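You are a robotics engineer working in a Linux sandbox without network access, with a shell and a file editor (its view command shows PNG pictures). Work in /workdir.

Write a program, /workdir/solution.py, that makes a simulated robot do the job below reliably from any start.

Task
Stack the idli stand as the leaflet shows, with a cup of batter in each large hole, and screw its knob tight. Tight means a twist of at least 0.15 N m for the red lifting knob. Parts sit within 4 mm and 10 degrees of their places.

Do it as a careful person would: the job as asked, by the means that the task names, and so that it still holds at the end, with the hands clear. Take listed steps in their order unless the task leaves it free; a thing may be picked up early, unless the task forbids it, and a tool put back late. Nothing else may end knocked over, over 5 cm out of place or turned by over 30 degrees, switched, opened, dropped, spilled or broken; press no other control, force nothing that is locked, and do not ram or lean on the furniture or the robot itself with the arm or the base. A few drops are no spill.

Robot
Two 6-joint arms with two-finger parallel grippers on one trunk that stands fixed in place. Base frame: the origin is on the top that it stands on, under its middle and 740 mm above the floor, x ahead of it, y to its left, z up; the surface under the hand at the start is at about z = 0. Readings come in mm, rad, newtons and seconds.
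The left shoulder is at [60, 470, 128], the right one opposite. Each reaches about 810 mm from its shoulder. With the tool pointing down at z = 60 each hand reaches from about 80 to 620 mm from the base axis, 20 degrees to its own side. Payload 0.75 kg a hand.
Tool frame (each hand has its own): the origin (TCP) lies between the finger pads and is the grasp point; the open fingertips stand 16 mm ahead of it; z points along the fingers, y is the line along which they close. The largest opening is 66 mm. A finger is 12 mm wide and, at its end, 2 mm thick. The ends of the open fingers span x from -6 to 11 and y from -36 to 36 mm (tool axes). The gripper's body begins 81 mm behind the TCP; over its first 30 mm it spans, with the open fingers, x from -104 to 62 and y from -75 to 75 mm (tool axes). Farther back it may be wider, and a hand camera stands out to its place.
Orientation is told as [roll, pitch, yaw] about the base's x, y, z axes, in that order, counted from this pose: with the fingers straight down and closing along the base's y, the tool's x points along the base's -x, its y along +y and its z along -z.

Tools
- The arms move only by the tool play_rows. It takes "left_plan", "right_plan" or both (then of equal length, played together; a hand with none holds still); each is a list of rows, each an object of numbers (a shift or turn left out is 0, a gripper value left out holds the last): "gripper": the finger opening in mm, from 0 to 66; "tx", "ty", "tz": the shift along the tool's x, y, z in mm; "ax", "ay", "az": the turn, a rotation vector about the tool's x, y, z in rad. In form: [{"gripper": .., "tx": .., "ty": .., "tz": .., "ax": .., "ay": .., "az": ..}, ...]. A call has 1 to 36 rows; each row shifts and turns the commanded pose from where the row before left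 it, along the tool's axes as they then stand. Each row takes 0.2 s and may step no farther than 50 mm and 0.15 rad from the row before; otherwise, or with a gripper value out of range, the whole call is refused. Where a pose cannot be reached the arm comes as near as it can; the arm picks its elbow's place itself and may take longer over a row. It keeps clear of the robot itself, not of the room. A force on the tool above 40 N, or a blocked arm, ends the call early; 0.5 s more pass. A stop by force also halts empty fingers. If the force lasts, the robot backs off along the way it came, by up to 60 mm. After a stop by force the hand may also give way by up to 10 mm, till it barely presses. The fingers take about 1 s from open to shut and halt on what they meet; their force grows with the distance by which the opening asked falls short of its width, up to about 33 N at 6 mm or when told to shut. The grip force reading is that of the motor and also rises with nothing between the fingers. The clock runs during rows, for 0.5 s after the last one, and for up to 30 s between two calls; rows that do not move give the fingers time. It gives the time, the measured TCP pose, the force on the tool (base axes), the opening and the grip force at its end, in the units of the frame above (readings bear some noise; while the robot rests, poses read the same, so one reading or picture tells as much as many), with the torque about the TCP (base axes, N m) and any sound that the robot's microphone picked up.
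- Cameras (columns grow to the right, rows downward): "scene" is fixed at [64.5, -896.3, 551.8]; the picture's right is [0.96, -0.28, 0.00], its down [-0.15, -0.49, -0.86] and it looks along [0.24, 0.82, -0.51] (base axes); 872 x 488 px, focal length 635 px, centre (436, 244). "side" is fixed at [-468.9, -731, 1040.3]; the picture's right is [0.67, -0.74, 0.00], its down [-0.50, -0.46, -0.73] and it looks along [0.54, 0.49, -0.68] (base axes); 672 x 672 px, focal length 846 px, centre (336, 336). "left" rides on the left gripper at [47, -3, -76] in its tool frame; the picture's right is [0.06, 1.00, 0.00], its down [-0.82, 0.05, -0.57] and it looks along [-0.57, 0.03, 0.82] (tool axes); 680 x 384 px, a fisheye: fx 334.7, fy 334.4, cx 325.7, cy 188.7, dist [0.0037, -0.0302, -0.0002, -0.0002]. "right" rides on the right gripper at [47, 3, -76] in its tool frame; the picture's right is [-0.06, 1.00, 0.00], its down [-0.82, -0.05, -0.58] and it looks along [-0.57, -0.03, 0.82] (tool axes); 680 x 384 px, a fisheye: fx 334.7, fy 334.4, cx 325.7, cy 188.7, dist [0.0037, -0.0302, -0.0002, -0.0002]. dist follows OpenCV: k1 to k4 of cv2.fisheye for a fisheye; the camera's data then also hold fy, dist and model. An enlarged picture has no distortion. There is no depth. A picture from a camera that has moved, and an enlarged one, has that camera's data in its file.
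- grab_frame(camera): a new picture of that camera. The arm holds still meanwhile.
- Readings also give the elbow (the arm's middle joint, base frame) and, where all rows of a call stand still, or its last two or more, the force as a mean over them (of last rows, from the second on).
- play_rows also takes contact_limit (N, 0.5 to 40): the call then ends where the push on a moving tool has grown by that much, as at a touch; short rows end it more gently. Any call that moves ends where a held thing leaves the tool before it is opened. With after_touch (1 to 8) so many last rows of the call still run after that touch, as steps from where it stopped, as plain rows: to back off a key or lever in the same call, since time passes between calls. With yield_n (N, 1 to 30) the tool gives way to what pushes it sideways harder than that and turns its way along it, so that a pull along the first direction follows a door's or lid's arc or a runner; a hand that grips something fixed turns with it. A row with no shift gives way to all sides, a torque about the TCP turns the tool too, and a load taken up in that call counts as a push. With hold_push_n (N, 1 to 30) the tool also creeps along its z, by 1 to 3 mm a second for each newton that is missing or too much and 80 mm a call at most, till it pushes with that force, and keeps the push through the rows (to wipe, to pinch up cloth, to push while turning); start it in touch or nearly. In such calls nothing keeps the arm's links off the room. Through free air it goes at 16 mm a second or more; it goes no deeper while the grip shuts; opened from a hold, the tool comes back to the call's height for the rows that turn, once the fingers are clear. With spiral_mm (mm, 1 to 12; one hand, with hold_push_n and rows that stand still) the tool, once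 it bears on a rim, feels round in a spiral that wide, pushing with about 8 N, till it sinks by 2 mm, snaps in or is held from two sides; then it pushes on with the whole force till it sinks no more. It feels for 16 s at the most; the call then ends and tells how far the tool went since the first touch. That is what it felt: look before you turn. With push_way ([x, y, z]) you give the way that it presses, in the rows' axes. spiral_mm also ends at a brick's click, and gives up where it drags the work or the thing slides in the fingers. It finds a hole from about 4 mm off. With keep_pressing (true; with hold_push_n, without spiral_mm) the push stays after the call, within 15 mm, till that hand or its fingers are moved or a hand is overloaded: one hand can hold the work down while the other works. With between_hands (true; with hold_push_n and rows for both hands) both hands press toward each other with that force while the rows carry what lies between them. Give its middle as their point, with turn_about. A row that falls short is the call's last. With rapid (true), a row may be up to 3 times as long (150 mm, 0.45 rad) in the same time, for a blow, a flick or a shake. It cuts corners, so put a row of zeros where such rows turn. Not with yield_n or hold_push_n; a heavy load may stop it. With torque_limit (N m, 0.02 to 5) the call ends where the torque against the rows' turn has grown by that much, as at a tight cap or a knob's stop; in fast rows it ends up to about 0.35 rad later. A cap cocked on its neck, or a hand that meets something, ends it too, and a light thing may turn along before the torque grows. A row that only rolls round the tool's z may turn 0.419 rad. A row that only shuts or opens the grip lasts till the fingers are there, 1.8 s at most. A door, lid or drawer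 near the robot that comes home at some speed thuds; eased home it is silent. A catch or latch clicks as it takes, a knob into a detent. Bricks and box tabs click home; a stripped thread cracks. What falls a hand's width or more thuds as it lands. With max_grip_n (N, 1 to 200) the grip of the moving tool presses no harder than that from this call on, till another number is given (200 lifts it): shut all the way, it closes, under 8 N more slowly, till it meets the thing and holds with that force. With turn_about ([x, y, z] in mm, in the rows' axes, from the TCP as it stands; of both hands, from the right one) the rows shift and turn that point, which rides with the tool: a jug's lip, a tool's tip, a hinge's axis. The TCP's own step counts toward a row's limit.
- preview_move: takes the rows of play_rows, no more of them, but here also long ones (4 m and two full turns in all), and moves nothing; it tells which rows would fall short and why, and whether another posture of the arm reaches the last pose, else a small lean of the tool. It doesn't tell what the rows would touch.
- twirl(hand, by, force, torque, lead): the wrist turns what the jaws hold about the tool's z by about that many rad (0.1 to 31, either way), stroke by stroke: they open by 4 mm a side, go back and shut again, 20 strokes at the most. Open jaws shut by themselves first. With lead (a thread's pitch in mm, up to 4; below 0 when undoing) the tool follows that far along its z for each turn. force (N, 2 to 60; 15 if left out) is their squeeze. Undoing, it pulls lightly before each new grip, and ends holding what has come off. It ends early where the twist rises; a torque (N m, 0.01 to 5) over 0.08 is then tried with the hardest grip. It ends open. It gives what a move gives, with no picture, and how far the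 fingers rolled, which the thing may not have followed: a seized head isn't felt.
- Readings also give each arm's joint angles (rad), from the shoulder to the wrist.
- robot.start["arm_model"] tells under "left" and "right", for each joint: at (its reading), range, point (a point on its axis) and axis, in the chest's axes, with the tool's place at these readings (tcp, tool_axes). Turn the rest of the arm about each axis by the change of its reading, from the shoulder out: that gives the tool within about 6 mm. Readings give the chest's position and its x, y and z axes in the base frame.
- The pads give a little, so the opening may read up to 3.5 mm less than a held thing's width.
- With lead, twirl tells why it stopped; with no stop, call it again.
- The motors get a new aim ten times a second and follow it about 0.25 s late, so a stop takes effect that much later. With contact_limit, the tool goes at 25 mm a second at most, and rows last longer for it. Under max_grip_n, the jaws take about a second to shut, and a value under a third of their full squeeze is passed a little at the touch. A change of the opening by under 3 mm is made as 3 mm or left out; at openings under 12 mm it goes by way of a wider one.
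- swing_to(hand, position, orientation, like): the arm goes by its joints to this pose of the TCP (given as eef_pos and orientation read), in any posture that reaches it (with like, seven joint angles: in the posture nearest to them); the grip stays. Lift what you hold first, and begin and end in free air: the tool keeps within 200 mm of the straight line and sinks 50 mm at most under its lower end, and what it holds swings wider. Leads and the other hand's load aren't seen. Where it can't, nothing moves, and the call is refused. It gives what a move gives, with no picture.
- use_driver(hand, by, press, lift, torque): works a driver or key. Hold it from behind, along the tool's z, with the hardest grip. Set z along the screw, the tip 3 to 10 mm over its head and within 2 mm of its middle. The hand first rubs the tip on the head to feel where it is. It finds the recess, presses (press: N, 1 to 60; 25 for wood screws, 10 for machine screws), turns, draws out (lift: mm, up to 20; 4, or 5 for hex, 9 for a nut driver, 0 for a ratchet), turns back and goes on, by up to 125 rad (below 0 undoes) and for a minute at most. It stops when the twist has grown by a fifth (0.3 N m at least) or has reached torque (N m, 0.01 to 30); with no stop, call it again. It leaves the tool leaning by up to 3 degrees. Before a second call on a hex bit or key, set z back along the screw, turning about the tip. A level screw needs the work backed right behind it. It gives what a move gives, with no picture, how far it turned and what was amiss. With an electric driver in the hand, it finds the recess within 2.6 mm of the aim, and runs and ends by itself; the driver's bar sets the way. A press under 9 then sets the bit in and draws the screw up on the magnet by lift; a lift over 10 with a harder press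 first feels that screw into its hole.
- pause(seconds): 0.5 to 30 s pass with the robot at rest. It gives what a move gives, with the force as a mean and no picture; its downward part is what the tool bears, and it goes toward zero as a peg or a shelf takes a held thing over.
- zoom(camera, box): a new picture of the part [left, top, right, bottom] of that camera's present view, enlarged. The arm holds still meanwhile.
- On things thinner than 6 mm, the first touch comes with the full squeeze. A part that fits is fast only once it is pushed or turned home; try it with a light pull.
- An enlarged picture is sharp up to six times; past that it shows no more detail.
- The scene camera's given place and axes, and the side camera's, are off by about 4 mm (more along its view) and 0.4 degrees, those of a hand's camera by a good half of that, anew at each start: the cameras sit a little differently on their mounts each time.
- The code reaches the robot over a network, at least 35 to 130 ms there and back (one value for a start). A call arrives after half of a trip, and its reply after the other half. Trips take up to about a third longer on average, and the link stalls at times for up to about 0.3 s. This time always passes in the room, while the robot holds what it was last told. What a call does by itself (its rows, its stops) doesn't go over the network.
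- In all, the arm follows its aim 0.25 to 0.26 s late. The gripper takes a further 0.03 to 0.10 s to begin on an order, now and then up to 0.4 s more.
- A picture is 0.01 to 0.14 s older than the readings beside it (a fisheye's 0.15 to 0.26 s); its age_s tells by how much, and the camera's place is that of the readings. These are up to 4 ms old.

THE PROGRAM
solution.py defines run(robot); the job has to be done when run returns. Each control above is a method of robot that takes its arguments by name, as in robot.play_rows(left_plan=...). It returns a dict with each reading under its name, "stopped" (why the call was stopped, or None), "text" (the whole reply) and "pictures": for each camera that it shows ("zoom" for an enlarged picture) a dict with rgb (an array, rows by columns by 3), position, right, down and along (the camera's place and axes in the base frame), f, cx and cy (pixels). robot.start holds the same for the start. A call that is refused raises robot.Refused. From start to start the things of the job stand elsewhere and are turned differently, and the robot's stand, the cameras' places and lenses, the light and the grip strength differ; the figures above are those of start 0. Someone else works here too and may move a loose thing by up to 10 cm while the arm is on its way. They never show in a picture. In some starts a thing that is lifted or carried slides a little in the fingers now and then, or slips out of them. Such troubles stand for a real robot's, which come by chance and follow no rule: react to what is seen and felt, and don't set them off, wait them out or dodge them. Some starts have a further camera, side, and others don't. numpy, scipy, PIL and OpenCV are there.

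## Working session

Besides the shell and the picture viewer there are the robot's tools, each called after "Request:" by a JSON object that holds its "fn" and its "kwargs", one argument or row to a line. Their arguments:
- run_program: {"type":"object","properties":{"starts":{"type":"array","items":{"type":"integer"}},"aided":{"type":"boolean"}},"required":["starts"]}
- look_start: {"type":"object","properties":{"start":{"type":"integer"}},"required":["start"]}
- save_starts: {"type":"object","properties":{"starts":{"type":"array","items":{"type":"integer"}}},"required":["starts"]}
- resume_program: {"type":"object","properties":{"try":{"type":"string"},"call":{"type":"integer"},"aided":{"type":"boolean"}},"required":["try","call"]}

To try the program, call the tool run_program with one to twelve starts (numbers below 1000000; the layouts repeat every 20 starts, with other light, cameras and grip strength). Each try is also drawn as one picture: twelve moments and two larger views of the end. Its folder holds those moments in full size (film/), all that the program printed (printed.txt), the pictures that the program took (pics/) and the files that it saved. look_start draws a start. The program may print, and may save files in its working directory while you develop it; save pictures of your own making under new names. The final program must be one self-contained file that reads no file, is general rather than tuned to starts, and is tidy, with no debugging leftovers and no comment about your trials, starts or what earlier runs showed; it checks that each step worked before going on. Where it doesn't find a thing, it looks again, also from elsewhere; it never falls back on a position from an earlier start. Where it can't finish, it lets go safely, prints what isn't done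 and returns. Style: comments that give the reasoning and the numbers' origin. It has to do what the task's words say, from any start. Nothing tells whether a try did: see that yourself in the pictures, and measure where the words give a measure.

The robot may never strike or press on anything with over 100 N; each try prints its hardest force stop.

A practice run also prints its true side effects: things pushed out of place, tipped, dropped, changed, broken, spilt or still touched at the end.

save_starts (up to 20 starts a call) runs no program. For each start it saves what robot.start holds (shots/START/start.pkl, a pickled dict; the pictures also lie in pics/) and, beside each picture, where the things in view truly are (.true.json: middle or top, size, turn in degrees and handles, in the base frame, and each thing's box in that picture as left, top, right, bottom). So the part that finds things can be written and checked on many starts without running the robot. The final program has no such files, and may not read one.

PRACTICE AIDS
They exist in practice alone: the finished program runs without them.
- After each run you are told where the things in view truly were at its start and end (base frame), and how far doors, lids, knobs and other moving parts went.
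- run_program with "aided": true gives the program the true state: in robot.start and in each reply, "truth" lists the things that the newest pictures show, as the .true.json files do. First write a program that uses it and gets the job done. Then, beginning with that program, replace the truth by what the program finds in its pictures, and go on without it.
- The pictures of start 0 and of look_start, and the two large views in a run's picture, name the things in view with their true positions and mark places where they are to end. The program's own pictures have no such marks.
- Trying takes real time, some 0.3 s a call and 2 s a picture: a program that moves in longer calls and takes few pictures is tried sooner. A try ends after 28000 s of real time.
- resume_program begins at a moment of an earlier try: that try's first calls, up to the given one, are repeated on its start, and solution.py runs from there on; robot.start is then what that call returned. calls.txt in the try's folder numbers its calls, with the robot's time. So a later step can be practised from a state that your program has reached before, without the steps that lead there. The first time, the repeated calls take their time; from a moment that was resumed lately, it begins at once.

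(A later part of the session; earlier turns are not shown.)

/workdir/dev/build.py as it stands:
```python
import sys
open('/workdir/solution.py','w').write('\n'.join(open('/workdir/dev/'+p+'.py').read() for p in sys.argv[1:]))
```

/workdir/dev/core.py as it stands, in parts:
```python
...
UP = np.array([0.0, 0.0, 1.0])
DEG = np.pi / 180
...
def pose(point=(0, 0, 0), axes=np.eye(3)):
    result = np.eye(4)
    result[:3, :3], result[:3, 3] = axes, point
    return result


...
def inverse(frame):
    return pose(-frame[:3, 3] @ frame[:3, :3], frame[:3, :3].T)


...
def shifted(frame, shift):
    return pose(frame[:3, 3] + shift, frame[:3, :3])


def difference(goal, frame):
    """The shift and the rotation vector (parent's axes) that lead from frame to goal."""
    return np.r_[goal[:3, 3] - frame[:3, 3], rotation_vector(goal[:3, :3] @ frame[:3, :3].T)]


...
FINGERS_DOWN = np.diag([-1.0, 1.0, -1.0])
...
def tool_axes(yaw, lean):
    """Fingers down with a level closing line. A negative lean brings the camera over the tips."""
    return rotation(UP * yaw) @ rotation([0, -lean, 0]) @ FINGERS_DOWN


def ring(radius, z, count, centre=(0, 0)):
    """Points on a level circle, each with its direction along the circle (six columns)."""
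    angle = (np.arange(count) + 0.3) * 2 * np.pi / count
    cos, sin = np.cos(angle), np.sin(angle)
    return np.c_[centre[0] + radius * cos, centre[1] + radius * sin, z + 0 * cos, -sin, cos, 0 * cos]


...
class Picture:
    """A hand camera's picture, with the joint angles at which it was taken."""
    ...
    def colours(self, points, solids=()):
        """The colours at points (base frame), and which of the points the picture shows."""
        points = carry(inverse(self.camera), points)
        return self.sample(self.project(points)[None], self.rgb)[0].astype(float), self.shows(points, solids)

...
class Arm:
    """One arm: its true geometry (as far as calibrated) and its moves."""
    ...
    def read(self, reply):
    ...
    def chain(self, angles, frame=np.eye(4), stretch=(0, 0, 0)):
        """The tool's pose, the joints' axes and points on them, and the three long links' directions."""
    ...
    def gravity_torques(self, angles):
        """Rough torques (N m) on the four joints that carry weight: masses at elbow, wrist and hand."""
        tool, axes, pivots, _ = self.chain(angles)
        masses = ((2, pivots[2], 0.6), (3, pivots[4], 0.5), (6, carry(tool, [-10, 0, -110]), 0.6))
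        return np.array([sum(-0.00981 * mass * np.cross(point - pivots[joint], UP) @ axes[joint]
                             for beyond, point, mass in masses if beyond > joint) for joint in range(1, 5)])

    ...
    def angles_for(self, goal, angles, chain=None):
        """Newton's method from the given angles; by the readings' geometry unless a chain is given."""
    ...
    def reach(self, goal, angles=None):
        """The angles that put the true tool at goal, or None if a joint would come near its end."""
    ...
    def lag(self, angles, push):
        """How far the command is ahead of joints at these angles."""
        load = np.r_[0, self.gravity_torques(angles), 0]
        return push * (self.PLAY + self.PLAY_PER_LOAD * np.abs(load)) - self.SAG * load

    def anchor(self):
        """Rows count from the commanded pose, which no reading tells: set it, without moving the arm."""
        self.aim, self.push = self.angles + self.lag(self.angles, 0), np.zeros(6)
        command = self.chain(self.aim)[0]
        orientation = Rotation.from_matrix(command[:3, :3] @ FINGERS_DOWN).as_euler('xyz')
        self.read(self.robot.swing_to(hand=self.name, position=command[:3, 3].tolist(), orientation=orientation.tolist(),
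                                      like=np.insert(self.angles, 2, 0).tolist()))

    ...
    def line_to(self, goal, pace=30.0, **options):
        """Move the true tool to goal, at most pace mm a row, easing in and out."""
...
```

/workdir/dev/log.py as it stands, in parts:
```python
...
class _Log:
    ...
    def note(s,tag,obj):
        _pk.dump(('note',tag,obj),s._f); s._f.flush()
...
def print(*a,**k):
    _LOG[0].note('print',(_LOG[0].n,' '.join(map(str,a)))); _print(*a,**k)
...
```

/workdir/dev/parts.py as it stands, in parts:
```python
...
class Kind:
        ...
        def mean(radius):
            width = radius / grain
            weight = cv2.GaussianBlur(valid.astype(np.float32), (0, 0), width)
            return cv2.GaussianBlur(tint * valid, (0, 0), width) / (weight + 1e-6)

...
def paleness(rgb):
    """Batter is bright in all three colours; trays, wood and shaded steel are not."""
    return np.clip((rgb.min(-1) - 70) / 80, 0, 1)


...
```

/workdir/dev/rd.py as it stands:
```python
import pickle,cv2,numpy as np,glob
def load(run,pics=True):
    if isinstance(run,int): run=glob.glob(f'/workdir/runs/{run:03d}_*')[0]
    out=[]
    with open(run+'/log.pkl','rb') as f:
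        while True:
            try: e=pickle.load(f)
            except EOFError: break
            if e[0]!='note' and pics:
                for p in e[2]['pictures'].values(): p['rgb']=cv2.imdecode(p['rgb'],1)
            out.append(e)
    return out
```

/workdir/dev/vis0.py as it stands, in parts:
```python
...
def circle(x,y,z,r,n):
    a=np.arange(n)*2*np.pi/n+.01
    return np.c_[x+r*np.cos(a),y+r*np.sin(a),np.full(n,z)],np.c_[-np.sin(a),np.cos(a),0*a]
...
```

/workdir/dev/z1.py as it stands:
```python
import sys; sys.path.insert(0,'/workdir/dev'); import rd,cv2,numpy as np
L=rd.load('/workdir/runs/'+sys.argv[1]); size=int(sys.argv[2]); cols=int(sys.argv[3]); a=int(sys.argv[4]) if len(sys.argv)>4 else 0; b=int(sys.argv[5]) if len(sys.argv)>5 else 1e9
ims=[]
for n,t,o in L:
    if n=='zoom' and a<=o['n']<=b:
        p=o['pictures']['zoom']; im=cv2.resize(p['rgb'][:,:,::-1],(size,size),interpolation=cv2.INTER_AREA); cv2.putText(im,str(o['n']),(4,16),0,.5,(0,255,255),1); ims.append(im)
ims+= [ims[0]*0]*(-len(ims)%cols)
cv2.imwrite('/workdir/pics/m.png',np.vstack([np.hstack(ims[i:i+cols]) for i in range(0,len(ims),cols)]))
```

Request:
{"fn": "resume_program", "kwargs": {
  "try": "009_start0",
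  "call": 783
}}

```text
start 0: the program ran to its end; ended at 1603 s after 114 calls; force stops 0; side effects: none; picture: runs/013_start0/film.png
truly, at the start (base frame, mm): idli stand base middle [398.0, 4.0, 82.0], turned -93.0 degrees; idli cup middle [244.0, 471.0, 19.0], turned -91.0 degrees; idli cup middle [243.0, 379.0, 19.0], turned -91.0 degrees; idli cup middle [241.0, 287.0, 19.0], turned -91.0 degrees; idli cup middle [240.0, 195.0, 19.0], turned -91.0 degrees; black spacer middle [248.0, -154.0, 18.0], turned -89.0 degrees; holed idli plate middle [422.0, -210.0, 13.0], turned -89.0 degrees; idli cup middle [349.0, 469.0, 19.0], turned -91.0 degrees; idli cup middle [348.0, 378.0, 19.0], turned -91.0 degrees; idli cup middle [346.0, 286.0, 19.0], turned -91.0 degrees; idli cup middle [345.0, 194.0, 19.0], turned -91.0 degrees; black spacer middle [249.0, -209.0, 18.0], turned -89.0 degrees; holed idli plate middle [290.0, -400.0, 13.0], turned -89.0 degrees; idli cup middle [454.0, 468.0, 19.0], turned -91.0 degrees; idli cup middle [453.0, 376.0, 19.0], turned -91.0 degrees; idli cup middle [451.0, 284.0, 19.0], turned -91.0 degrees
truly, at the end (base frame, mm): idli stand base middle [223.0, -7.0, 82.0], turned -106.0 degrees; idli cup middle [253.0, 381.0, 19.0], turned -90.0 degrees; idli cup middle [266.0, 19.0, 65.0], turned 81.0 degrees; idli cup middle [267.0, 18.0, 22.0], turned 92.0 degrees; idli cup middle [247.0, -51.0, 22.0], turned -102.0 degrees; black spacer middle [223.0, -7.0, 51.0], turned 24.0 degrees; holed idli plate middle [223.0, -7.0, 73.0], turned -104.0 degrees; idli cup middle [268.0, 16.0, 109.0], turned 156.0 degrees; idli cup middle [196.0, 36.0, 65.0], turned -23.0 degrees; idli cup middle [249.0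, -51.0, 65.0], turned -109.0 degrees; idli cup middle [179.0, -32.0, 22.0], turned 108.0 degrees; black spacer middle [222.0, -7.0, 95.0], turned 29.0 degrees; holed idli plate middle [223.0, -7.0, 117.0], turned -18.0 degrees; idli cup middle [199.0, 38.0, 109.0], turned -28.0 degrees; idli cup middle [245.0, -52.0, 109.0], turned 39.0 degrees; idli cup middle [179.0, -34.0, 65.0], turned 52.0 degrees
spiral 8 1408.3 [226.6   9.3 180.8] [0.9, -10.3, 6.2] [-0.04, -0.06, 0.01] 28.6 -2.4 None
0.0, 0.974, -0.024, 1.663, -2.4]
right_elbow: [125.9, -278.0, 357.0]
right joints allow a turn about the tool's z of: [5.411, -0.524]
the right tool went since the first touch: [-0.8, 2.1, -4.2]
chest position: [-0.1, 0.1, 128.1]
chest axes: [[1.0, 0.0, 0.0001], [0.0, 1.0, 0.0], [-0.0001, 0.0, 1.0]]
turn0.1 11 1420.5 [225.4   9.  179.1] [1.1, -5.2, 10.5] [0.03, -0.14, 0.11] 28.6 2.34 None
turn1.1 22 1442.3 [225.9   5.6 178.8] [-1.4, -8.1, 0.4] [0.08, 0.04, 0.08] 28.2 2.33 None
turn2.1 32 1461.2 [226.    3.5 176.7] [0.9, 2.4, 0.0] [-0.04, 0.09, 0.09] 28.2 2.32 None
turn3.1 42 1481.7 [226.4   0.6 173.9] [1.4, 2.4, 4.0] [-0.16, 0.19, 0.12] 28.2 2.32 None
turn4.1 52 1502.9 [226.8   0.8 170.1] [3.5, 10.9, 5.3] [-0.1, 0.22, 0.09] 28.2 2.32 None
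turn5.1 62 1523.5 [226.9  -3.3 165.6] [2.2, 4.4, 6.3] [-0.2, 0.23, 0.1] 26.5 2.32 None
turn6.1 72 1543.1 [225.9  -3.9 163.4] [1.9, 4.3, 0.4] [-0.09, 0.23, 0.07] 25.8 2.32 None
turn7.1 82 1563.0 [225.6  -6.6 159.7] [1.0, -3.0, 0.8] [-0.06, 0.19, 0.11] 25.2 2.32 None
turn8.0 91 1575.6 [225.2  -7.1 159. ] [1.1, 2.1, 1.4] [-0.1, -0.06, -0.21] 25.2 -1.94 stopped in row 5 (right hand): the torque grew by the amount asked; the commanded pose is now the measured one
tight 102 1587.1 [225.3  -7.1 159. ] [1.9, 1.7, -0.1] [0.04, 0.21, 0.27] 25.2 -1.88 None
tight 110 1599.4 [225.8  -7.1 159.3] [3.9, 7.2, 3.9] [-0.09, 0.19, 0.32] 25.2 -1.65 None
[(np.float64(-1.945), 0.04), (np.float64(-1.943), 0.14), (np.float64(-1.927), 0.16), (np.float64(-1.919), 0.17), (np.float64(-1.911), 0.25), (np.float64(-1.905), 0.26), (np.float64(-1.897), 0.31), (np.float64(-1.881), 0.27), (np.float64(-1.845), 0.29), (np.float64(-1.805), 0.33), (np.float64(-1.768), 0.33), (np.float64(-1.73), 0.35), (np.float64(-1.69), 0.33), (np.float64(-1.648), 0.32)]
open 114 1603.1 [225.6  -7.6 159.3] [0.2, 0.4, 0.5] [-0.03, 0.0, 0.0] 66.0 -1.65 None
```

```bash
cd /workdir && python3 dev/z1.py 013_start0 300 4
```

```text
(no output)
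```

View /workdir/pics/m.png

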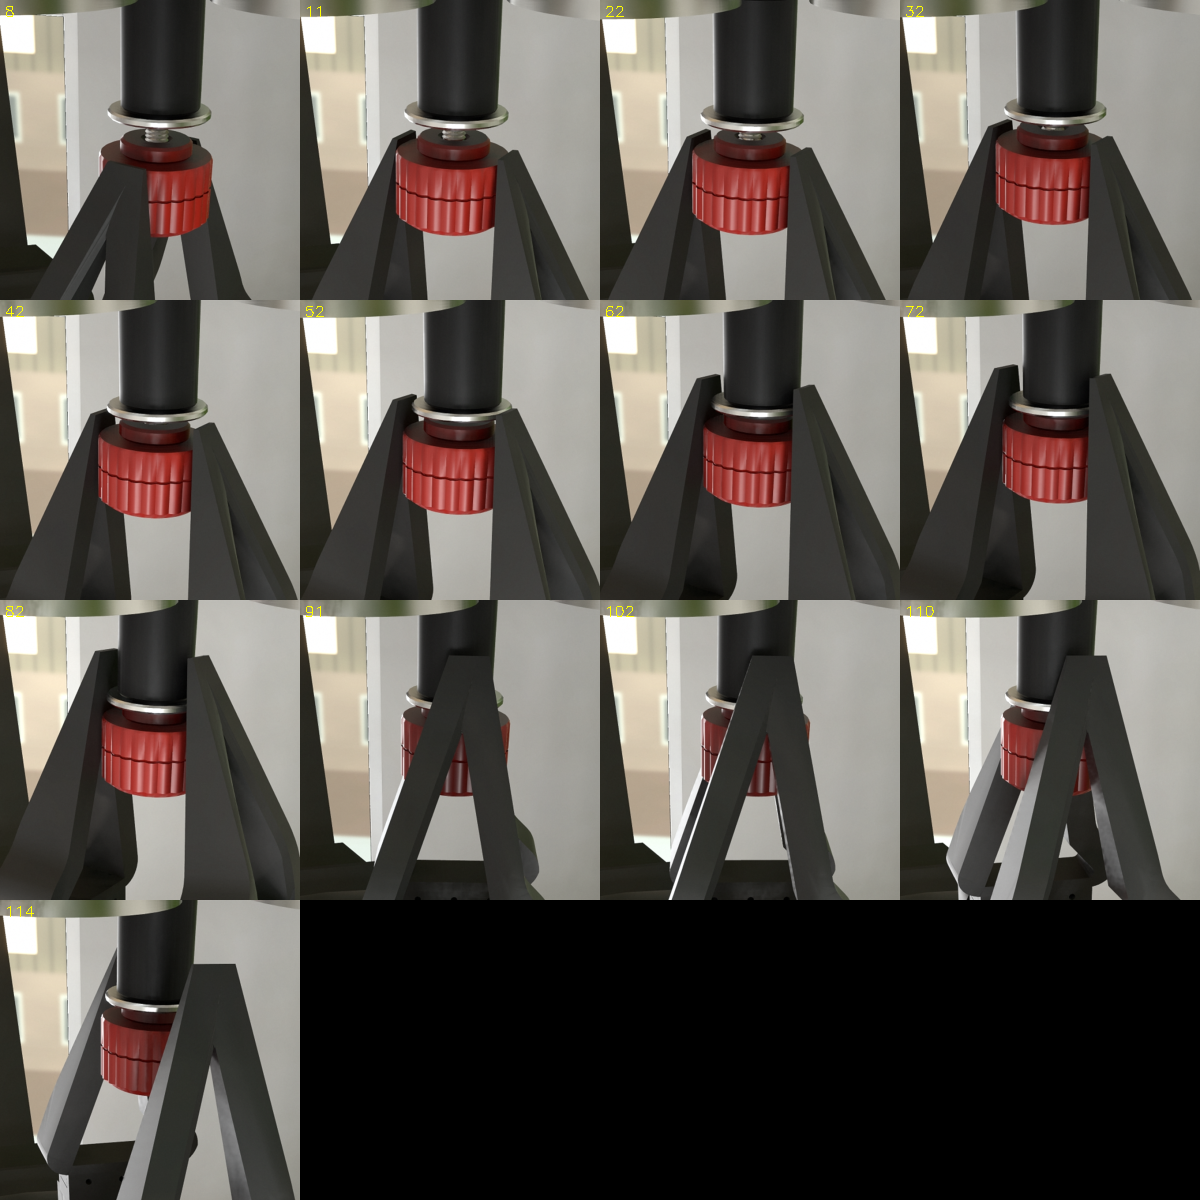

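```bash
cd /workdir
python3 - <<'E'
import sys; sys.path.insert(0,'/workdir/dev'); import rd,numpy as np
np.set_printoptions(suppress=True,linewidth=220,precision=1)
L=rd.load('/workdir/runs/010_start0',False)
out=[o for n,t,o in L if n=='note' and t=='exp'][0]
a0=out[0][1]
for j in (1,2,4,3,0):
    R=[o for o in out if o[0]==j]
    print('joint',j)
    print(' aim ',np.array([(o[1]-a0)[j]*1e3 for o in R]).round().astype(int))
    for k in range(6): print(' q%d  '%k,np.array([(o[2]-a0)[k]*1e3 for o in R]).round().astype(int))
E
```

```text
joint 1
 aim  [  0   4   8  12  16  20  24  20  16  12   8   4   0  -4  -8 -12 -16 -12  -8  -4   0   4   8  12]
 q0   [-4 -5 -4 -4 -3 -3 -3 -3 -3 -3 -2 -3 -2 -2 -2 -1 -2 -1 -1 -2 -1 -1 -1  0]
 q1   [ 9 14 17 17 19 21 27 27 28 27 28 27 28 27 22 21 21 21 19 19 19 19 19 21]
 q2   [11 11  9 10 19 19 20 20 18 18 17 17 16 13 13 14 11 11 13 14 15 14 13 10]
 q3   [6 3 3 2 1 2 2 2 3 2 2 4 2 2 5 3 2 1 1 1 1 1 2 0]
 q4   [ 4  1  3 -3 -5 -6 -4 -1  2 -3 -2  1  1  5 -3  3  4 -5 -2 -6 -3 -2  3  3]
 q5   [5 5 4 4 4 5 3 3 2 2 2 1 1 1 2 2 2 5 5 5 6 6 1 1]
joint 2
 aim  [  4   8  12  16  20  24  28  24  20  16  12   8   4   0  -4  -8 -12  -8  -4   0   4   8  12  16]
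 q0   [-1 -1 -1  0 -1 -1  1  1  0  0  0  1  1  0  1  1  1  0  1  0  0  0  0  1]
 q1   [20 21 21 20 21 20 21 21 22 22 22 22 24 22 21 22 22 21 21 23 22 22 21 21]
 q2   [12 13 13 28 31 33 37 38 35 34 34 31 28 28 22 18 10 10 12 15 25 24 28 27]
 q3   [0 1 1 0 2 2 0 0 1 1 1 0 0 6 4 5 5 5 4 5 5 6 4 4]
 q4   [ 0  5  6 -2 -1  0  1  1  8  5  4  1  4 -3 -1 -1  2  1 -4 -4 -7 -1 -7 -4]
 q5   [ 1  0 -1  3  1  1  1  2  1  0  2  1  2  1  2  1  1  1  2  1  2  0  1  0]
joint 4
 aim  [ 2  4  6  8 10 12 14 12 10  8  6  4  2  0 -2 -4 -6 -4 -2  0  2  4  6  8]
 q0   [ 0  0  0 -1 -1 -1  0  0  1  1  1  1  1  0  0  0  0  0  0  0  0  0 -1 -1]
 q1   [22 22 22 22 22 22 23 23 22 22 23 23 24 23 23 23 23 23 23 23 22 24 25 25]
 q2   [27 28 28 28 29 29 29 29 32 31 30 30 28 32 33 33 32 31 31 31 37 32 31 30]
 q3   [6 5 5 6 6 6 4 4 4 4 4 4 4 5 5 5 5 5 5 5 5 5 5 5]
 q4   [-2  4  4  8  7  7  9  9 10 10 10 10 11 -6 -7 -7 -5 -5 -5 -5 -9  7  8  8]
 q5   [0 0 0 0 0 0 1 1 2 2 2 2 2 1 1 1 0 0 0 0 0 0 0 0]
joint 3
 aim  [ 2  4  6  8 10 12 14 12 10  8  6  4  2  0 -2 -4 -6 -4 -2  0  2  4  6  8]
 q0   [ 0  0 -1  0  0  0  0  0  0  0  0  0  0  0  0  0  0  0  0  0  0  0  0  0]
 q1   [23 23 24 25 25 25 24 24 24 25 24 24 25 24 24 24 24 24 24 23 23 23 23 24]
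 q2   [34 34 31 31 30 30 31 31 31 31 33 33 31 32 32 32 31 31 30 32 32 32 33 31]
 q3   [ 4  4  5 11 11 11 11 11 11 11 12 12  4  4  4  4 -2 -2 -2  5  5  5  5 11]
 q4   [4 4 7 8 8 8 8 8 8 8 5 5 7 7 6 6 9 9 9 8 7 7 7 9]
 q5   [0 0 1 1 1 1 2 2 2 1 2 2 2 2 2 2 1 1 1 1 1 1 1 1]
joint 0
 aim  [ 2  4  6  8 10 12 14 12 10  8  6  4  2  0 -2 -4 -6 -4 -2  0  2  4  6  8]
 q0   [ 1  1  2  4  5  7  9 10 10 10 10  8  6  4  2  1 -1 -1 -1 -1 -1 -1  1  1]
 q1   [24 24 24 24 25 25 25 25 25 25 25 26 26 27 26 25 26 26 25 25 25 24 26 24]
 q2   [32 31 31 30 28 27 26 26 26 26 25 24 24 27 29 32 29 29 31 31 32 33 31 33]
 q3   [11 11 12 12 13 12 12 13 12 12 12 13 13 12 13 12 13 13 13 13 13 13 12 12]
 q4   [ 8 11  9  9 15 16 18 16 13 12 11  8  8  6  4  2  5  5  4  4  4  3  8  6]
 q5   [2 2 1 1 0 1 1 1 1 1 1 0 0 0 0 1 0 0 0 0 1 1 0 1]
```

```bash
cd /workdir && cat > dev/off.py <<'E'
# dev only: rebuild Pictures (with the calibration of the moment) from a logged run
import sys,time,pickle,copy; sys.path.insert(0,'/workdir/dev')
for _p in ('core','parts','scene'): exec(open(f'/workdir/dev/{_p}.py').read())
import rd
np.set_printoptions(suppress=True,linewidth=200,precision=2)
class _R: pass
def looks(run,lo=0,hi=1e9,final=False):
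    L=rd.load('/workdir/runs/'+run,False); r=_R(); r.start=L[0][2]
    dec=lambda p:{**p,'rgb':cv2.imdecode(p['rgb'],1)}
    r.start={**r.start,'pictures':{c:dec(p) for c,p in r.start['pictures'].items()}}
    arms={n:Arm(r,n) for n in ('left','right')}; last=None
    fin={o['arm']:o['errors'] for n,t,o in L if n=='note' and t=='look'}
    for n,t,o in L:
        if n!='note':
            if 'left_eef_pos' in o:
                for a in arms.values(): a.reply_=o
            last=o
        elif t=='look' and lo<=o['n']<=hi:
            a=copy.copy(arms[o['arm']]); a.read(a.reply_); a.errors=fin[o['arm']] if final else o['errors']
            p=Picture(dec(list(last['pictures'].values())[0]),a); p.n=o['n']; p.who=o['who']; p.fits=[f for m,u,f in L if m=='note' and u=='fit' and f['n']==p.n]
            yield p
def draw(p,pts,col=(0,255,255),im=None,s=1):
    im=cv2.resize(p.rgb[:,:,::-1],None,fx=s,fy=s,interpolation=cv2.INTER_CUBIC) if im is None else im
    for u in pts: cv2.circle(im,tuple(np.round(((u+.5)*s-.5)*8).astype(int)),6,col,-1,cv2.LINE_AA,3)
    return im
def sheet(ims,cols,name='/workdir/pics/m.png'):
    ims=ims+[ims[0]*0]*(-len(ims)%cols); cv2.imwrite(name,np.vstack([np.hstack(ims[i:i+cols]) for i in range(0,len(ims),cols)]))
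E
cat > dev/fitview.py <<'E'
# fitview RUN scale cols n n n ... : logged pictures with the fits drawn in
exec(open('/workdir/dev/off.py').read())
run,s,cols=sys.argv[1],float(sys.argv[2]),int(sys.argv[3]); ns=[int(a) for a in sys.argv[4:]]; ims=[]
for p in looks(run,min(ns),max(ns)):
    if p.n in ns:
        k=s*384/p.rgb.shape[0]; im=draw(p,[],s=k)
        for f,c in zip(p.fits,[(0,255,255),(255,0,255),(255,255,0),(0,0,255)]*20): draw(p,f['px'],c,im,k)
        im=np.pad(im,((0,0),(0,int(round(680*s))-im.shape[1]),(0,0)))[:int(384*s)]
        cv2.putText(im,f'{p.n} {p.who[-1]}',(4,16),0,.5,(0,255,255),1); ims.append(im)
sheet(ims,cols)
E
python3 - <<'E'
exec(open('/workdir/dev/off.py').read())
for p in looks('009_start0',0,700,True):
    if p.arm.name=='left' and p.fisheye is not None:
        o=[]
        for xy in ((244,471),(253,381)):
            c,sh=p.colours(ring(15,30,8,xy)[:,:3]); o.append(np.median(paleness(c[sh])).round(1) if sh.sum()>5 else None)
        if any(x is not None for x in o): print(p.n,o,end=' | ')
E
python3 dev/fitview.py 009_start0 0.7 3 128 162 237 353 462 569 589 140 680 118 124 667
```

```text
6 [np.float64(1.0), np.float64(1.0)] | 19 [np.float64(1.0), np.float64(1.0)] | 21 [np.float64(1.0), np.float64(1.0)] | 405 [np.float64(1.0), np.float64(1.0)] | 418 [None, np.float64(1.0)] | 444 [None, np.float64(0.2)] | 458 [None, np.float64(0.3)] | 589 [np.float64(0.3), None] | 
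```

View /workdir/pics/m.png

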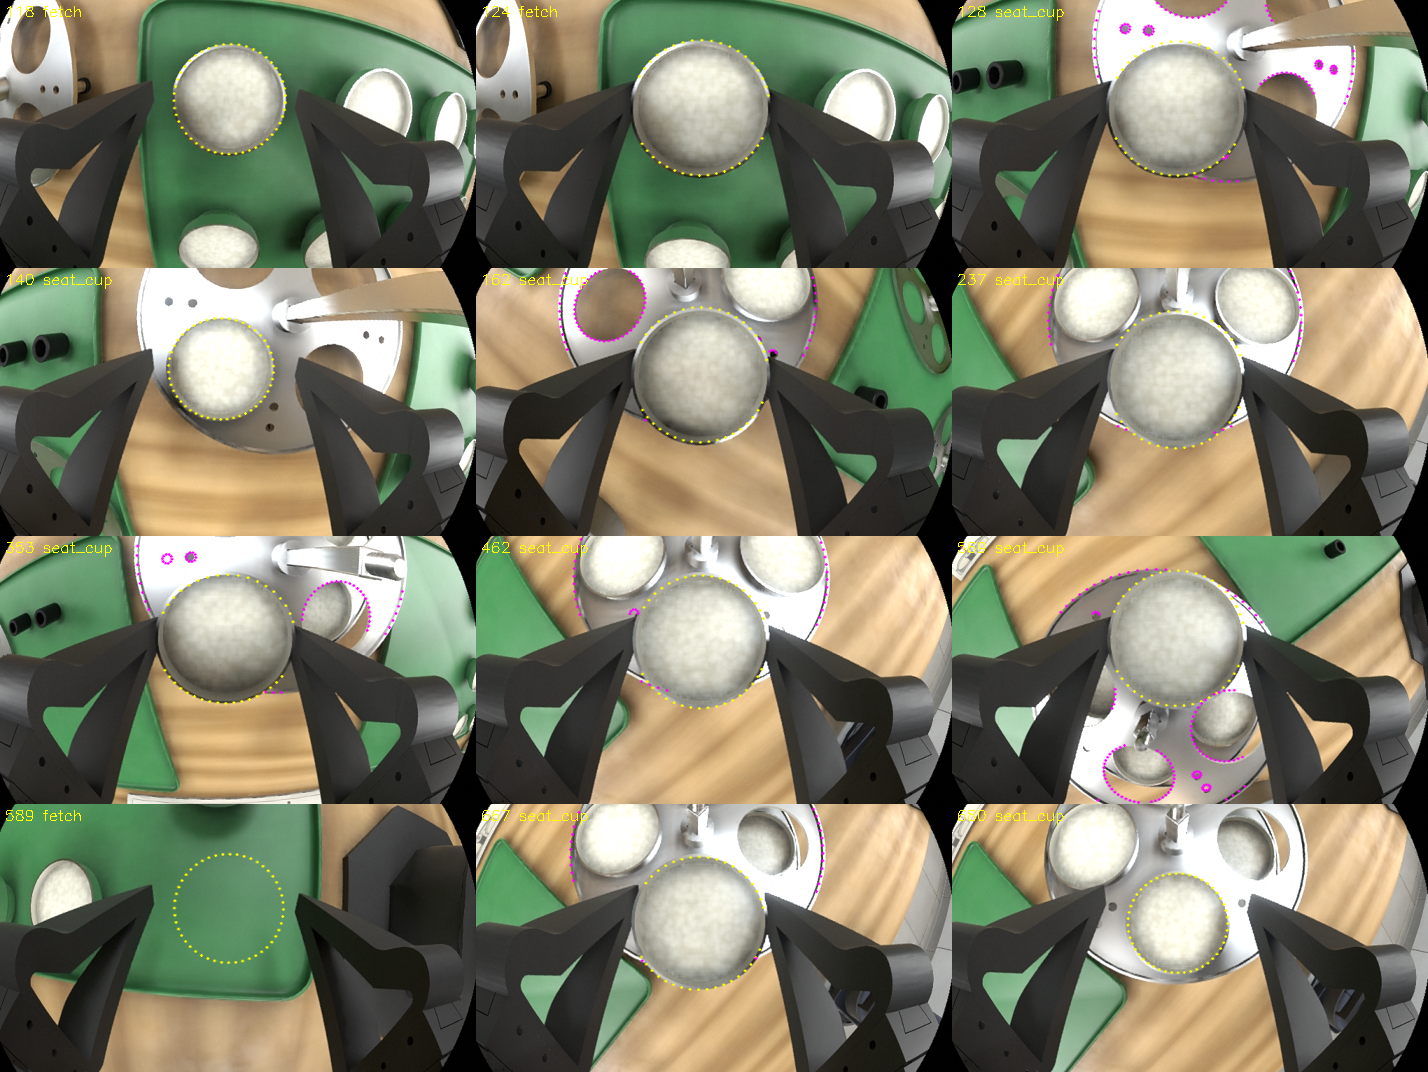

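```bash
cd /workdir && cat > dev/expE.py <<'E'

def run(robot):
    arm=Arm(robot,'right'); arm.anchor(); out=[]
    arm.line_to(pose([230,-150,260],tool_axes(1.2,0)))
    def play(aims,rest=1):
        rows=[]
        for a in aims:
            c=arm.chain(arm.aim)[0]; arm.aim=a; b=arm.chain(a)[0]
            rows.append(dict(zip(('tx','ty','tz','ax','ay','az'),difference(inverse(c)@b,np.eye(4)).tolist())))
        arm.read(robot.play_rows(right_plan=rows+[{'tx':0.0}]*rest))
    def ramp(a,b,n): return [a+(b-a)*s for s in np.arange(1,n+1)/n]
    rng=np.random.default_rng(0)
    for pi,G in enumerate((pose([230,0,205],tool_axes(3.1,-29*DEG)),pose([300,-330,150],tool_axes(0.4,-29*DEG)))):
        arm.line_to(G); arm.anchor()
        for mode in ('slow','fast','wig4','wigall','wigslow'):
            for k in range(7):
                g=shifted(G,rng.normal(0,1.5,3)); q=arm.reach(g); up=arm.reach(shifted(g,UP*18)); sg=np.clip((q-up)/.004,-1,1)
                top=up+arm.lag(up,-sg)
                if mode in('slow','fast'):
                    end=q+arm.lag(q,sg); play(ramp(arm.aim,top,2)+[top]+ramp(up+arm.lag(up,sg),end,8 if mode=='slow' else 2))
                elif mode=='wig4':
                    end=q+arm.lag(q,sg*[1,1,1,0,0,1]); w=np.array([0,0,0,.012,.02,0])
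                    play(ramp(arm.aim,top,2)+[top]+ramp(up+arm.lag(up,sg),end,4)+[end+w*s for s in (1,-.7,.45,-.25,0)])
                else:
                    end=q+arm.lag(q,0); w=np.array([.008,-.022,.02,.012,.02,.008]); amp=(1,-.85,.7,-.55,.4,-.25,0)
                    if mode=='wigslow': amp=np.repeat(amp,2)
                    play([end+w*s for s in amp])
                out.append((pi,mode,arm.angles-q,difference(arm.tool,g),arm.aim-q,sg))
    robot.note('exp',out)
E
python3 dev/build.py core expE log
```

```text
(no output)
```

Request:
{"fn": "run_program", "kwargs": {
  "starts": [0,3]
}}

```text
start 0: the program ran to its end; ended at 214 s after 76 calls; force stops 0; side effects: none; picture: runs/014_start0/film.png
truly, at the start (base frame, mm): idli stand base middle [398.0, 4.0, 82.0], turned -93.0 degrees; idli cup middle [244.0, 471.0, 19.0], turned -91.0 degrees; idli cup middle [243.0, 379.0, 19.0], turned -91.0 degrees; idli cup middle [241.0, 287.0, 19.0], turned -91.0 degrees; idli cup middle [240.0, 195.0, 19.0], turned -91.0 degrees; black spacer middle [248.0, -154.0, 18.0], turned -89.0 degrees; holed idli plate middle [422.0, -210.0, 13.0], turned -89.0 degrees; idli cup middle [349.0, 469.0, 19.0], turned -91.0 degrees; idli cup middle [348.0, 378.0, 19.0], turned -91.0 degrees; idli cup middle [346.0, 286.0, 19.0], turned -91.0 degrees; idli cup middle [345.0, 194.0, 19.0], turned -91.0 degrees; black spacer middle [249.0, -209.0, 18.0], turned -89.0 degrees; holed idli plate middle [290.0, -400.0, 13.0], turned -89.0 degrees; idli cup middle [454.0, 468.0, 19.0], turned -91.0 degrees; idli cup middle [453.0, 376.0, 19.0], turned -91.0 degrees; idli cup middle [451.0, 284.0, 19.0], turned -91.0 degrees
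truly, at the end (base frame, mm): idli stand base middle [398.0, 4.0, 82.0], turned -93.0 degrees; idli cup middle [244.0, 471.0, 19.0], turned -91.0 degrees; idli cup middle [243.0, 379.0, 19.0], turned -91.0 degrees; idli cup middle [241.0, 287.0, 19.0], turned -91.0 degrees; idli cup middle [240.0, 195.0, 19.0], turned -91.0 degrees; black spacer middle [248.0, -154.0, 18.0], turned -89.0 degrees; holed idli plate middle [422.0, -210.0, 13.0], turned -89.0 degrees; idli cup middle [349.0, 469.0, 19.0], turned -91.0 degrees; idli cup middle [348.0, 378.0, 19.0], turned -91.0 degrees; idli cup middle [346.0, 286.0, 19.0], turned -91.0 degrees; idli cup middle [345.0, 194.0, 19.0], turned -91.0 degrees; black spacer middle [249.0, -209.0, 18.0], turned -89.0 degrees; holed idli plate middle [290.0, -400.0, 13.0], turned -89.0 degrees; idli cup middle [454.0, 468.0, 19.0], turned -91.0 degrees; idli cup middle [453.0, 376.0, 19.0], turned -91.0 degrees; idli cup middle [451.0, 284.0, 19.0], turned -91.0 degrees

start 3: the program ran to its end; ended at 212 s after 76 calls; force stops 0; side effects: none; picture: runs/014_start3/film.png
truly, at the start (base frame, mm): idli stand base middle [396.0, 3.0, 82.0], turned -95.0 degrees; idli cup middle [236.0, 461.0, 19.0], turned -87.0 degrees; idli cup middle [242.0, 369.0, 19.0], turned -87.0 degrees; idli cup middle [247.0, 277.0, 19.0], turned -87.0 degrees; idli cup middle [253.0, 186.0, 19.0], turned -87.0 degrees; black spacer middle [256.0, -157.0, 18.0], turned -93.0 degrees; holed idli plate middle [426.0, -225.0, 13.0], turned -93.0 degrees; idli cup middle [341.0, 467.0, 19.0], turned -87.0 degrees; idli cup middle [347.0, 375.0, 19.0], turned -87.0 degrees; idli cup middle [352.0, 284.0, 19.0],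 turned -87.0 degrees; idli cup middle [358.0, 192.0, 19.0], turned -87.0 degrees; black spacer middle [254.0, -212.0, 18.0], turned -93.0 degrees; holed idli plate middle [282.0, -405.0, 13.0], turned -93.0 degrees; idli cup middle [446.0, 474.0, 19.0], turned -87.0 degrees; idli cup middle [451.0, 382.0, 19.0], turned -87.0 degrees; idli cup middle [457.0, 290.0, 19.0], turned -87.0 degrees
truly, at the end (base frame, mm): idli stand base middle [396.0, 3.0, 82.0], turned -95.0 degrees; idli cup middle [236.0, 461.0, 19.0], turned -87.0 degrees; idli cup middle [242.0, 369.0, 19.0], turned -87.0 degrees; idli cup middle [247.0, 277.0, 19.0], turned -87.0 degrees; idli cup middle [253.0, 186.0, 19.0], turned -87.0 degrees; black spacer middle [256.0, -157.0, 18.0], turned -93.0 degrees; holed idli plate middle [426.0, -225.0, 13.0], turned -93.0 degrees; idli cup middle [341.0, 467.0, 19.0], turned -87.0 degrees; idli cup middle [347.0, 375.0, 19.0], turned -87.0 degrees; idli cup middle [352.0, 284.0, 19.0], turned -87.0 degrees; idli cup middle [358.0, 192.0, 19.0], turned -87.0 degrees; black spacer middle [254.0, -212.0, 18.0], turned -93.0 degrees; holed idli plate middle [282.0, -405.0, 13.0], turned -93.0 degrees; idli cup middle [446.0, 474.0, 19.0], turned -87.0 degrees; idli cup middle [451.0, 382.0, 19.0], turned -87.0 degrees; idli cup middle [457.0, 290.0, 19.0], turned -87.0 degrees
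```

```bash
cd /workdir && cat > dev/fr5.py <<'E'
import sys; sys.path.insert(0,'/workdir/dev'); import rd,numpy as np
np.set_printoptions(suppress=True,linewidth=220,precision=1)
for run in sys.argv[1:]:
    out=[o for n,t,o in rd.load('/workdir/runs/'+run,False) if n=='note' and t=='exp'][0]
    print(run)
    for key in dict.fromkeys((o[0],o[1]) for o in out):
        R=[o for o in out if (o[0],o[1])==key]; q=np.array([o[2] for o in R])*1e3; m=np.array([o[3][:3] for o in R])
        print(key,'q',q.mean(0),'sd',q.std(0),' xyz',m.mean(0),'sd',m.std(0), R[0][5] if key[1]=='slow' else '')
E
python3 dev/fr5.py 014_start0 014_start3
```

```text
014_start0
(0, 'slow') q [-0.6  1.5 12.1 -0.8 -6.  -0.8] sd [2.4 2.2 4.2 0.2 2.5 1.3]  xyz [ 0.3 -0.9 -4.4] sd [1.1 0.5 0.9] [-0.  -0.9  1.  -0.1 -1.   1. ]
(0, 'fast') q [ 0.8  1.5 15.4  1.4 -7.1  1.2] sd [3.2 3.5 7.2 1.2 5.9 1.4]  xyz [-0.8 -1.  -5.6] sd [1.4 0.8 1.2] 
(0, 'wig4') q [-0.7 -0.1 16.1  0.5 -4.7  3.9] sd [2.7 3.3 4.8 1.2 2.1 2.1]  xyz [-0.1 -1.9 -4.9] sd [1.2 1.  0.8] 
(0, 'wigall') q [-0.1 -0.4 11.4  1.5 -3.8  4.9] sd [1.8 4.6 3.8 1.7 2.1 2.6]  xyz [-0.4 -1.2 -3.5] sd [0.8 0.6 1.7] 
(0, 'wigslow') q [-0.1  1.5 10.9  1.6 -2.8  3.3] sd [2.1 4.3 5.2 2.1 3.6 1.6]  xyz [-0.4 -1.2 -4.3] sd [1.1 1.  1.2] 
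(1, 'slow') q [-1.5  0.4  7.2 -0.9 -3.6 -1.4] sd [2.9 2.2 2.1 1.1 1.8 2.6]  xyz [-0.9 -1.1 -1.8] sd [0.5 0.7 0.4] [ 0.   1.   1.  -0.1 -1.  -0.7]
(1, 'fast') q [-0.3 -2.7 11.3 -1.2 -5.6 -0.2] sd [4.  2.  1.7 1.3 2.2 2.9]  xyz [-1.8 -1.3 -1.9] sd [0.6 1.2 0.5] 
(1, 'wig4') q [ 1.2  3.7  7.7  0.4 -1.1  1.2] sd [1.5 1.9 2.1 0.9 2.8 0.9]  xyz [-1.8 -0.5 -2.6] sd [0.6 0.4 0.4] 
(1, 'wigall') q [ 1.   1.   6.1 -1.9 -1.2 -1.9] sd [2.1 1.8 3.  1.3 2.2 2.1]  xyz [-1.2 -0.8 -1.5] sd [0.6 0.8 0.5] 
(1, 'wigslow') q [ 0.7  1.   7.6 -2.1 -2.1 -0.7] sd [2.5 3.5 4.8 2.  2.  2.6]  xyz [-1.4 -1.  -1.9] sd [1.2 0.8 0.4] 
014_start3
(0, 'slow') q [-1.   1.1 10.   0.3 -5.4  2.3] sd [3.2 2.8 7.3 0.8 5.3 3.2]  xyz [ 0.3 -0.7 -3.6] sd [1.4 0.7 2.4] [-0.  -0.9  1.  -0.1 -1.   1. ]
(0, 'fast') q [-2.3  1.9 15.1  0.6 -8.2  2.2] sd [3.  2.8 3.8 1.5 2.6 1.8]  xyz [ 0.8 -1.2 -5.6] sd [1.4 1.1 0.8] 
(0, 'wig4') q [-3.1  0.1 14.8  0.3 -6.3  3.1] sd [3.4 2.  4.8 1.3 2.7 2.5]  xyz [ 1.2 -1.8 -4.6] sd [1.7 0.5 0.9] 
(0, 'wigall') q [-2.5  0.4  9.8  1.1 -4.9  1.3] sd [2.5 4.8 3.4 1.6 4.2 1.5]  xyz [ 0.9 -1.1 -3.3] sd [1.2 0.8 2.2] 
(0, 'wigslow') q [-2.3  0.6  9.6 -0.  -5.5  2.9] sd [1.  2.5 4.  1.9 4.1 2.1]  xyz [ 1.  -0.9 -3.2] sd [0.6 0.4 1.4] 
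(1, 'slow') q [ 1.8  0.8  8.2  0.  -3.5  2.2] sd [2.9 1.6 3.2 0.8 2.9 2. ]  xyz [-1.6 -0.3 -2.1] sd [0.3 1.1 0.6] [ 0.   1.   1.  -0.1 -1.  -0.7]
(1, 'fast') q [ 1.6  1.   9.4  0.1 -4.6  1.4] sd [3.  1.9 3.5 1.2 3.6 1.6]  xyz [-1.8 -0.4 -2.5] sd [0.7 0.8 0.7] 
(1, 'wig4') q [ 2.9  5.5  9.4  0.4 -1.7 -0.7] sd [2.1 1.6 2.7 1.5 1.6 1. ]  xyz [-2.3 -0.3 -3.4] sd [0.7 0.6 0.4] 
(1, 'wigall') q [ 2.5  2.6  4.1 -0.   0.8  1.6] sd [2.6 1.2 1.3 0.8 0.9 1.2]  xyz [-1.4  0.  -1.4] sd [0.5 0.6 0.2] 
(1, 'wigslow') q [ 1.4  2.6  4.6 -0.1 -0.3  1.1] sd [1.3 1.8 1.5 1.5 2.4 1.3]  xyz [-1.2 -0.2 -1.6] sd [0.4 0.6 0.5] 
```

```bash
cd /workdir && python3 - <<'E'
exec(open('/workdir/dev/off.py').read())
for run in ('014_start0','014_start3'):
    L=rd.load('/workdir/runs/'+run); r=_R(); r.start=L[0][2]; arm=Arm(r,'right'); prev=None
    for n,t,o in L:
        if n=='note' or 'right_eef_pos' not in o: continue
        q0=arm.angles.copy(); arm.read(o)
        if n=='swing_to':
            ax=Rotation.from_euler('xyz',t['orientation']).as_matrix()@FINGERS_DOWN; aim=arm.angles_for(pose(t['position'],ax),q0)
            print('swing',o['clock'],'before-aim',(q0-aim)*1e3,'after-aim',(arm.angles-aim)*1e3,'load',arm.gravity_torques(q0))
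print(o['text'][-100:])
# drift in 009: lag by direction, early and late
L=rd.load('/workdir/runs/009_start0',False)
for a in ('left','right'):
    F=[o for n,t,o in L if n=='note' and t=='follow' and o['arm']==a and o['aim'] is not None and o['who'][-1]=='line_to']
    for part in np.array_split(np.arange(len(F)),6):
        X=np.array([(F[i]['q']-F[i]['aim']) for i in part])*1e3; P=np.array([F[i]['push'] for i in part]); T=np.array([F[i]['tq'] for i in part])
        up=np.array([X[P[:,j]>.9,j].mean() for j in range(6)]); dn=np.array([X[P[:,j]<-.9,j].mean() for j in range(6)])
        print(a,F[part[0]]['n'],'mid',(up+dn)/2,'play',(dn-up)/2,'load',T.mean(0))
E
```

```text
swing 0.9 before-aim [-0.   15.9   5.54  0.71  0.25 -0.  ] after-aim [-0.09 15.38  6.44  1.02  3.45 -0.02] load [6.12 3.08 0.05 0.02]
swing 11.6 before-aim [-0.   16.27  5.87  3.06  0.31 -0.  ] after-aim [-0.15 15.07  7.78  2.74  2.59  0.22] load [6.26 3.26 0.2  0.02]
swing 116.8 before-aim [ 0.   11.25  5.17 -0.28 -3.02  0.  ] after-aim [-0.55 10.66  5.56  0.12 -0.85  0.49] load [ 4.33  2.87 -0.02 -0.2 ]
swing 0.9 before-aim [-0.   15.5   5.63  0.74  0.27 -0.  ] after-aim [ 0.57 13.53  9.17 -0.37  2.69  0.22] load [5.96 3.13 0.05 0.02]
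swing 11.5 before-aim [-0.   16.33  5.87  3.08  0.32 -0.  ] after-aim [ 0.45 17.45  4.08  2.72  4.62 -0.8 ] load [6.28 3.26 0.21 0.02]
swing 115.8 before-aim [ 0.   11.29  5.14 -0.27 -3.09  0.  ] after-aim [-0.54 10.75  5.89  0.12 -7.35 -0.42] load [ 4.34  2.85 -0.02 -0.21]Traceback (most recent call last):
  File "<stdin>", line 10, in <module>
TypeError: list indices must be integers or slices, not str
```

```bash
cd /workdir && python3 - <<'E'
exec(open('/workdir/dev/off.py').read())
L=rd.load('/workdir/runs/009_start0',False)
for a in ('left','right'):
    F=[o for n,t,o in L if n=='note' and t=='follow' and o['arm']==a and o['aim'] is not None and o['who'][-1]=='line_to']
    for part in np.array_split(np.arange(len(F)),7):
        X=np.array([(F[i]['q']-F[i]['aim']) for i in part])*1e3; P=np.array([F[i]['push'] for i in part]); T=np.array([F[i]['tq'] for i in part])
        up=np.array([X[P[:,j]>.9,j].mean() for j in range(6)]); dn=np.array([X[P[:,j]<-.9,j].mean() for j in range(6)])
        print(a,F[part[0]]['n'],'mid',((up+dn)/2).round(1),'play',((dn-up)/2).round(1),'load',T.mean(0))
for run in ('014_start0',):
    out=[o for n,t,o in rd.load('/workdir/runs/'+run,False) if n=='note' and t=='exp'][0]
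    for o in out[:10]+out[35:40]: print(o[0],o[1],((o[2]-o[4])*1e3).round(1),o[5].round(1))
E
```

```text
left 2 mid [-0.3 16.2  7.8 -0.7  2.6  0.1] play [ 5.6 10.1 10.8  1.7  3.6  4.2] load [ 4.88  3.21 -0.02 -0.  ]
left 107 mid [-1.6 16.  12.1 -0.1  0.4 -2.6] play [5.7 9.3 9.9 2.6 2.  5.3] load [ 5.86  3.04 -0.02 -0.04]
left 160 mid [-0.1 15.8 11.7  1.5  0.4 -2.5] play [ 6.6 10.   7.7  2.3  1.1  2.8] load [ 5.51  2.83  0.01 -0.06]
left 235 mid [-0.9 12.2 13.   1.4  2.1 -4. ] play [ 5.2 10.1  9.3  2.1  1.5  5.7] load [ 5.34  2.92  0.   -0.01]
left 380 mid [-11.9   8.2  19.9  -1.4  -3.2 -10.6] play [ 6.3 10.  11.5  2.5  2.5  5.4] load [ 4.84  2.83  0.03 -0.06]
left 469 mid [-10.1  11.6  13.4  -0.4  -1.6  -9.7] play [ 3.7 12.1  8.8  2.3  0.1  5.9] load [ 4.77  2.95  0.07 -0.03]
left 618 mid [-12.6  15.7   9.3   1.8   1.6 -13.8] play [ 4.   8.4 12.1  1.1  0.7  7. ] load [ 4.42  3.   -0.03  0.01]
right 4 mid [ 0.5 14.8  9.  -1.2  1.   1.1] play [5.8 8.9 9.8 0.8 4.5 5.5] load [ 4.42  3.18 -0.   -0.05]
right 54 mid [ 0.8 25.   5.1 -2.   2.7  1.6] play [ 5.6 12.1  5.8  2.   0.9  6.8] load [ 6.38  3.26 -0.02  0.07]
right 88 mid [-0.2 21.2  4.6  0.1 -1.1 -0.8] play [ 3.9 10.5  8.2  1.8  2.1  6.5] load [ 5.79  3.05  0.08 -0.05]
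right 293 mid [ 0.4 20.8  2.   1.8  0.2 -0.4] play [ 6.2  7.   5.7  1.7 -0.5  6.3] load [ 5.37  2.99  0.13 -0.05]
right 489 mid [-1.8 18.6  1.9  2.4 -0.8 -3.9] play [4.1 6.5 8.  0.4 0.3 5.3] load [ 5.53  3.    0.2  -0.04]
right 545 mid [-0.7 21.8 -1.3  3.8  2.6 -3.2] play [5.2 9.7 7.2 1.7 1.2 3.5] load [ 5.23  2.98  0.12 -0.06]
right 735 mid [-0.5 25.7 -3.9  2.5  5.1 -2.2] play [ 4.4 12.4  9.3  1.2  2.8  5. ] load [ 6.05  3.01  0.08 -0.01]
0 slow [-1.1 31.5  2.1  2.7  0.9 -6. ] [-0.  -0.9  1.  -0.1 -1.   1. ]
0 slow [-0.9 31.2  6.   2.3 -0.4 -4.7] [-0.  -0.8  1.  -0.1 -1.   1. ]
0 slow [ 1.9 27.4 13.7  2.5 -5.5 -3.1] [-0.  -0.8  1.  -0.1 -1.   1. ]
0 slow [-3.8 28.2 13.4  2.4 -6.3 -2.9] [-0.  -0.8  1.  -0.1 -1.   1. ]
0 slow [-3.8 23.6 13.1  2.7 -5.2 -4.6] [-0.  -0.7  1.  -0.1 -1.   1. ]
0 slow [ 0.5 24.6  8.6  3.  -2.5 -5.8] [-0.  -0.7  1.  -0.1 -1.   1. ]
0 slow [ 2.9 27.6 12.4  2.4 -3.4 -6.6] [-0.  -0.9  1.  -0.1 -1.   1. ]
0 fast [ 5.9 34.9 -1.6  2.   7.3 -2.3] [-0.  -0.8  1.  -0.1 -1.   1. ]
0 fast [ 2.7 26.1 17.6  5.3 -8.  -2.6] [-0.  -0.8  1.  -0.1 -1.   1. ]
0 fast [-2.5 29.2 11.4  5.1 -2.1 -4.4] [-0.  -0.8  1.  -0.1 -1.   1. ]
1 slow [-5.1  2.8  4.9 -0.  -3.  -2.1] [ 0.   1.   1.  -0.1 -1.  -0.7]
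1 slow [-4.7  3.3  3.3 -1.9 -2.6 -1.8] [ 0.   1.   1.  -0.1 -1.  -0.7]
1 slow [ 0.3 -1.8  9.9 -2.9 -8.1  3.9] [ 0.   1.   1.  -0.1 -1.  -0.7]
1 slow [ 3.9  3.4  5.6 -0.6 -4.2  5.5] [ 0.   1.   1.  -0.1 -1.  -0.7]
1 slow [-1.5  2.8  4.  -0.5 -5.   1.1] [ 0.   1.   1.  -0.1 -1.  -0.7]
```

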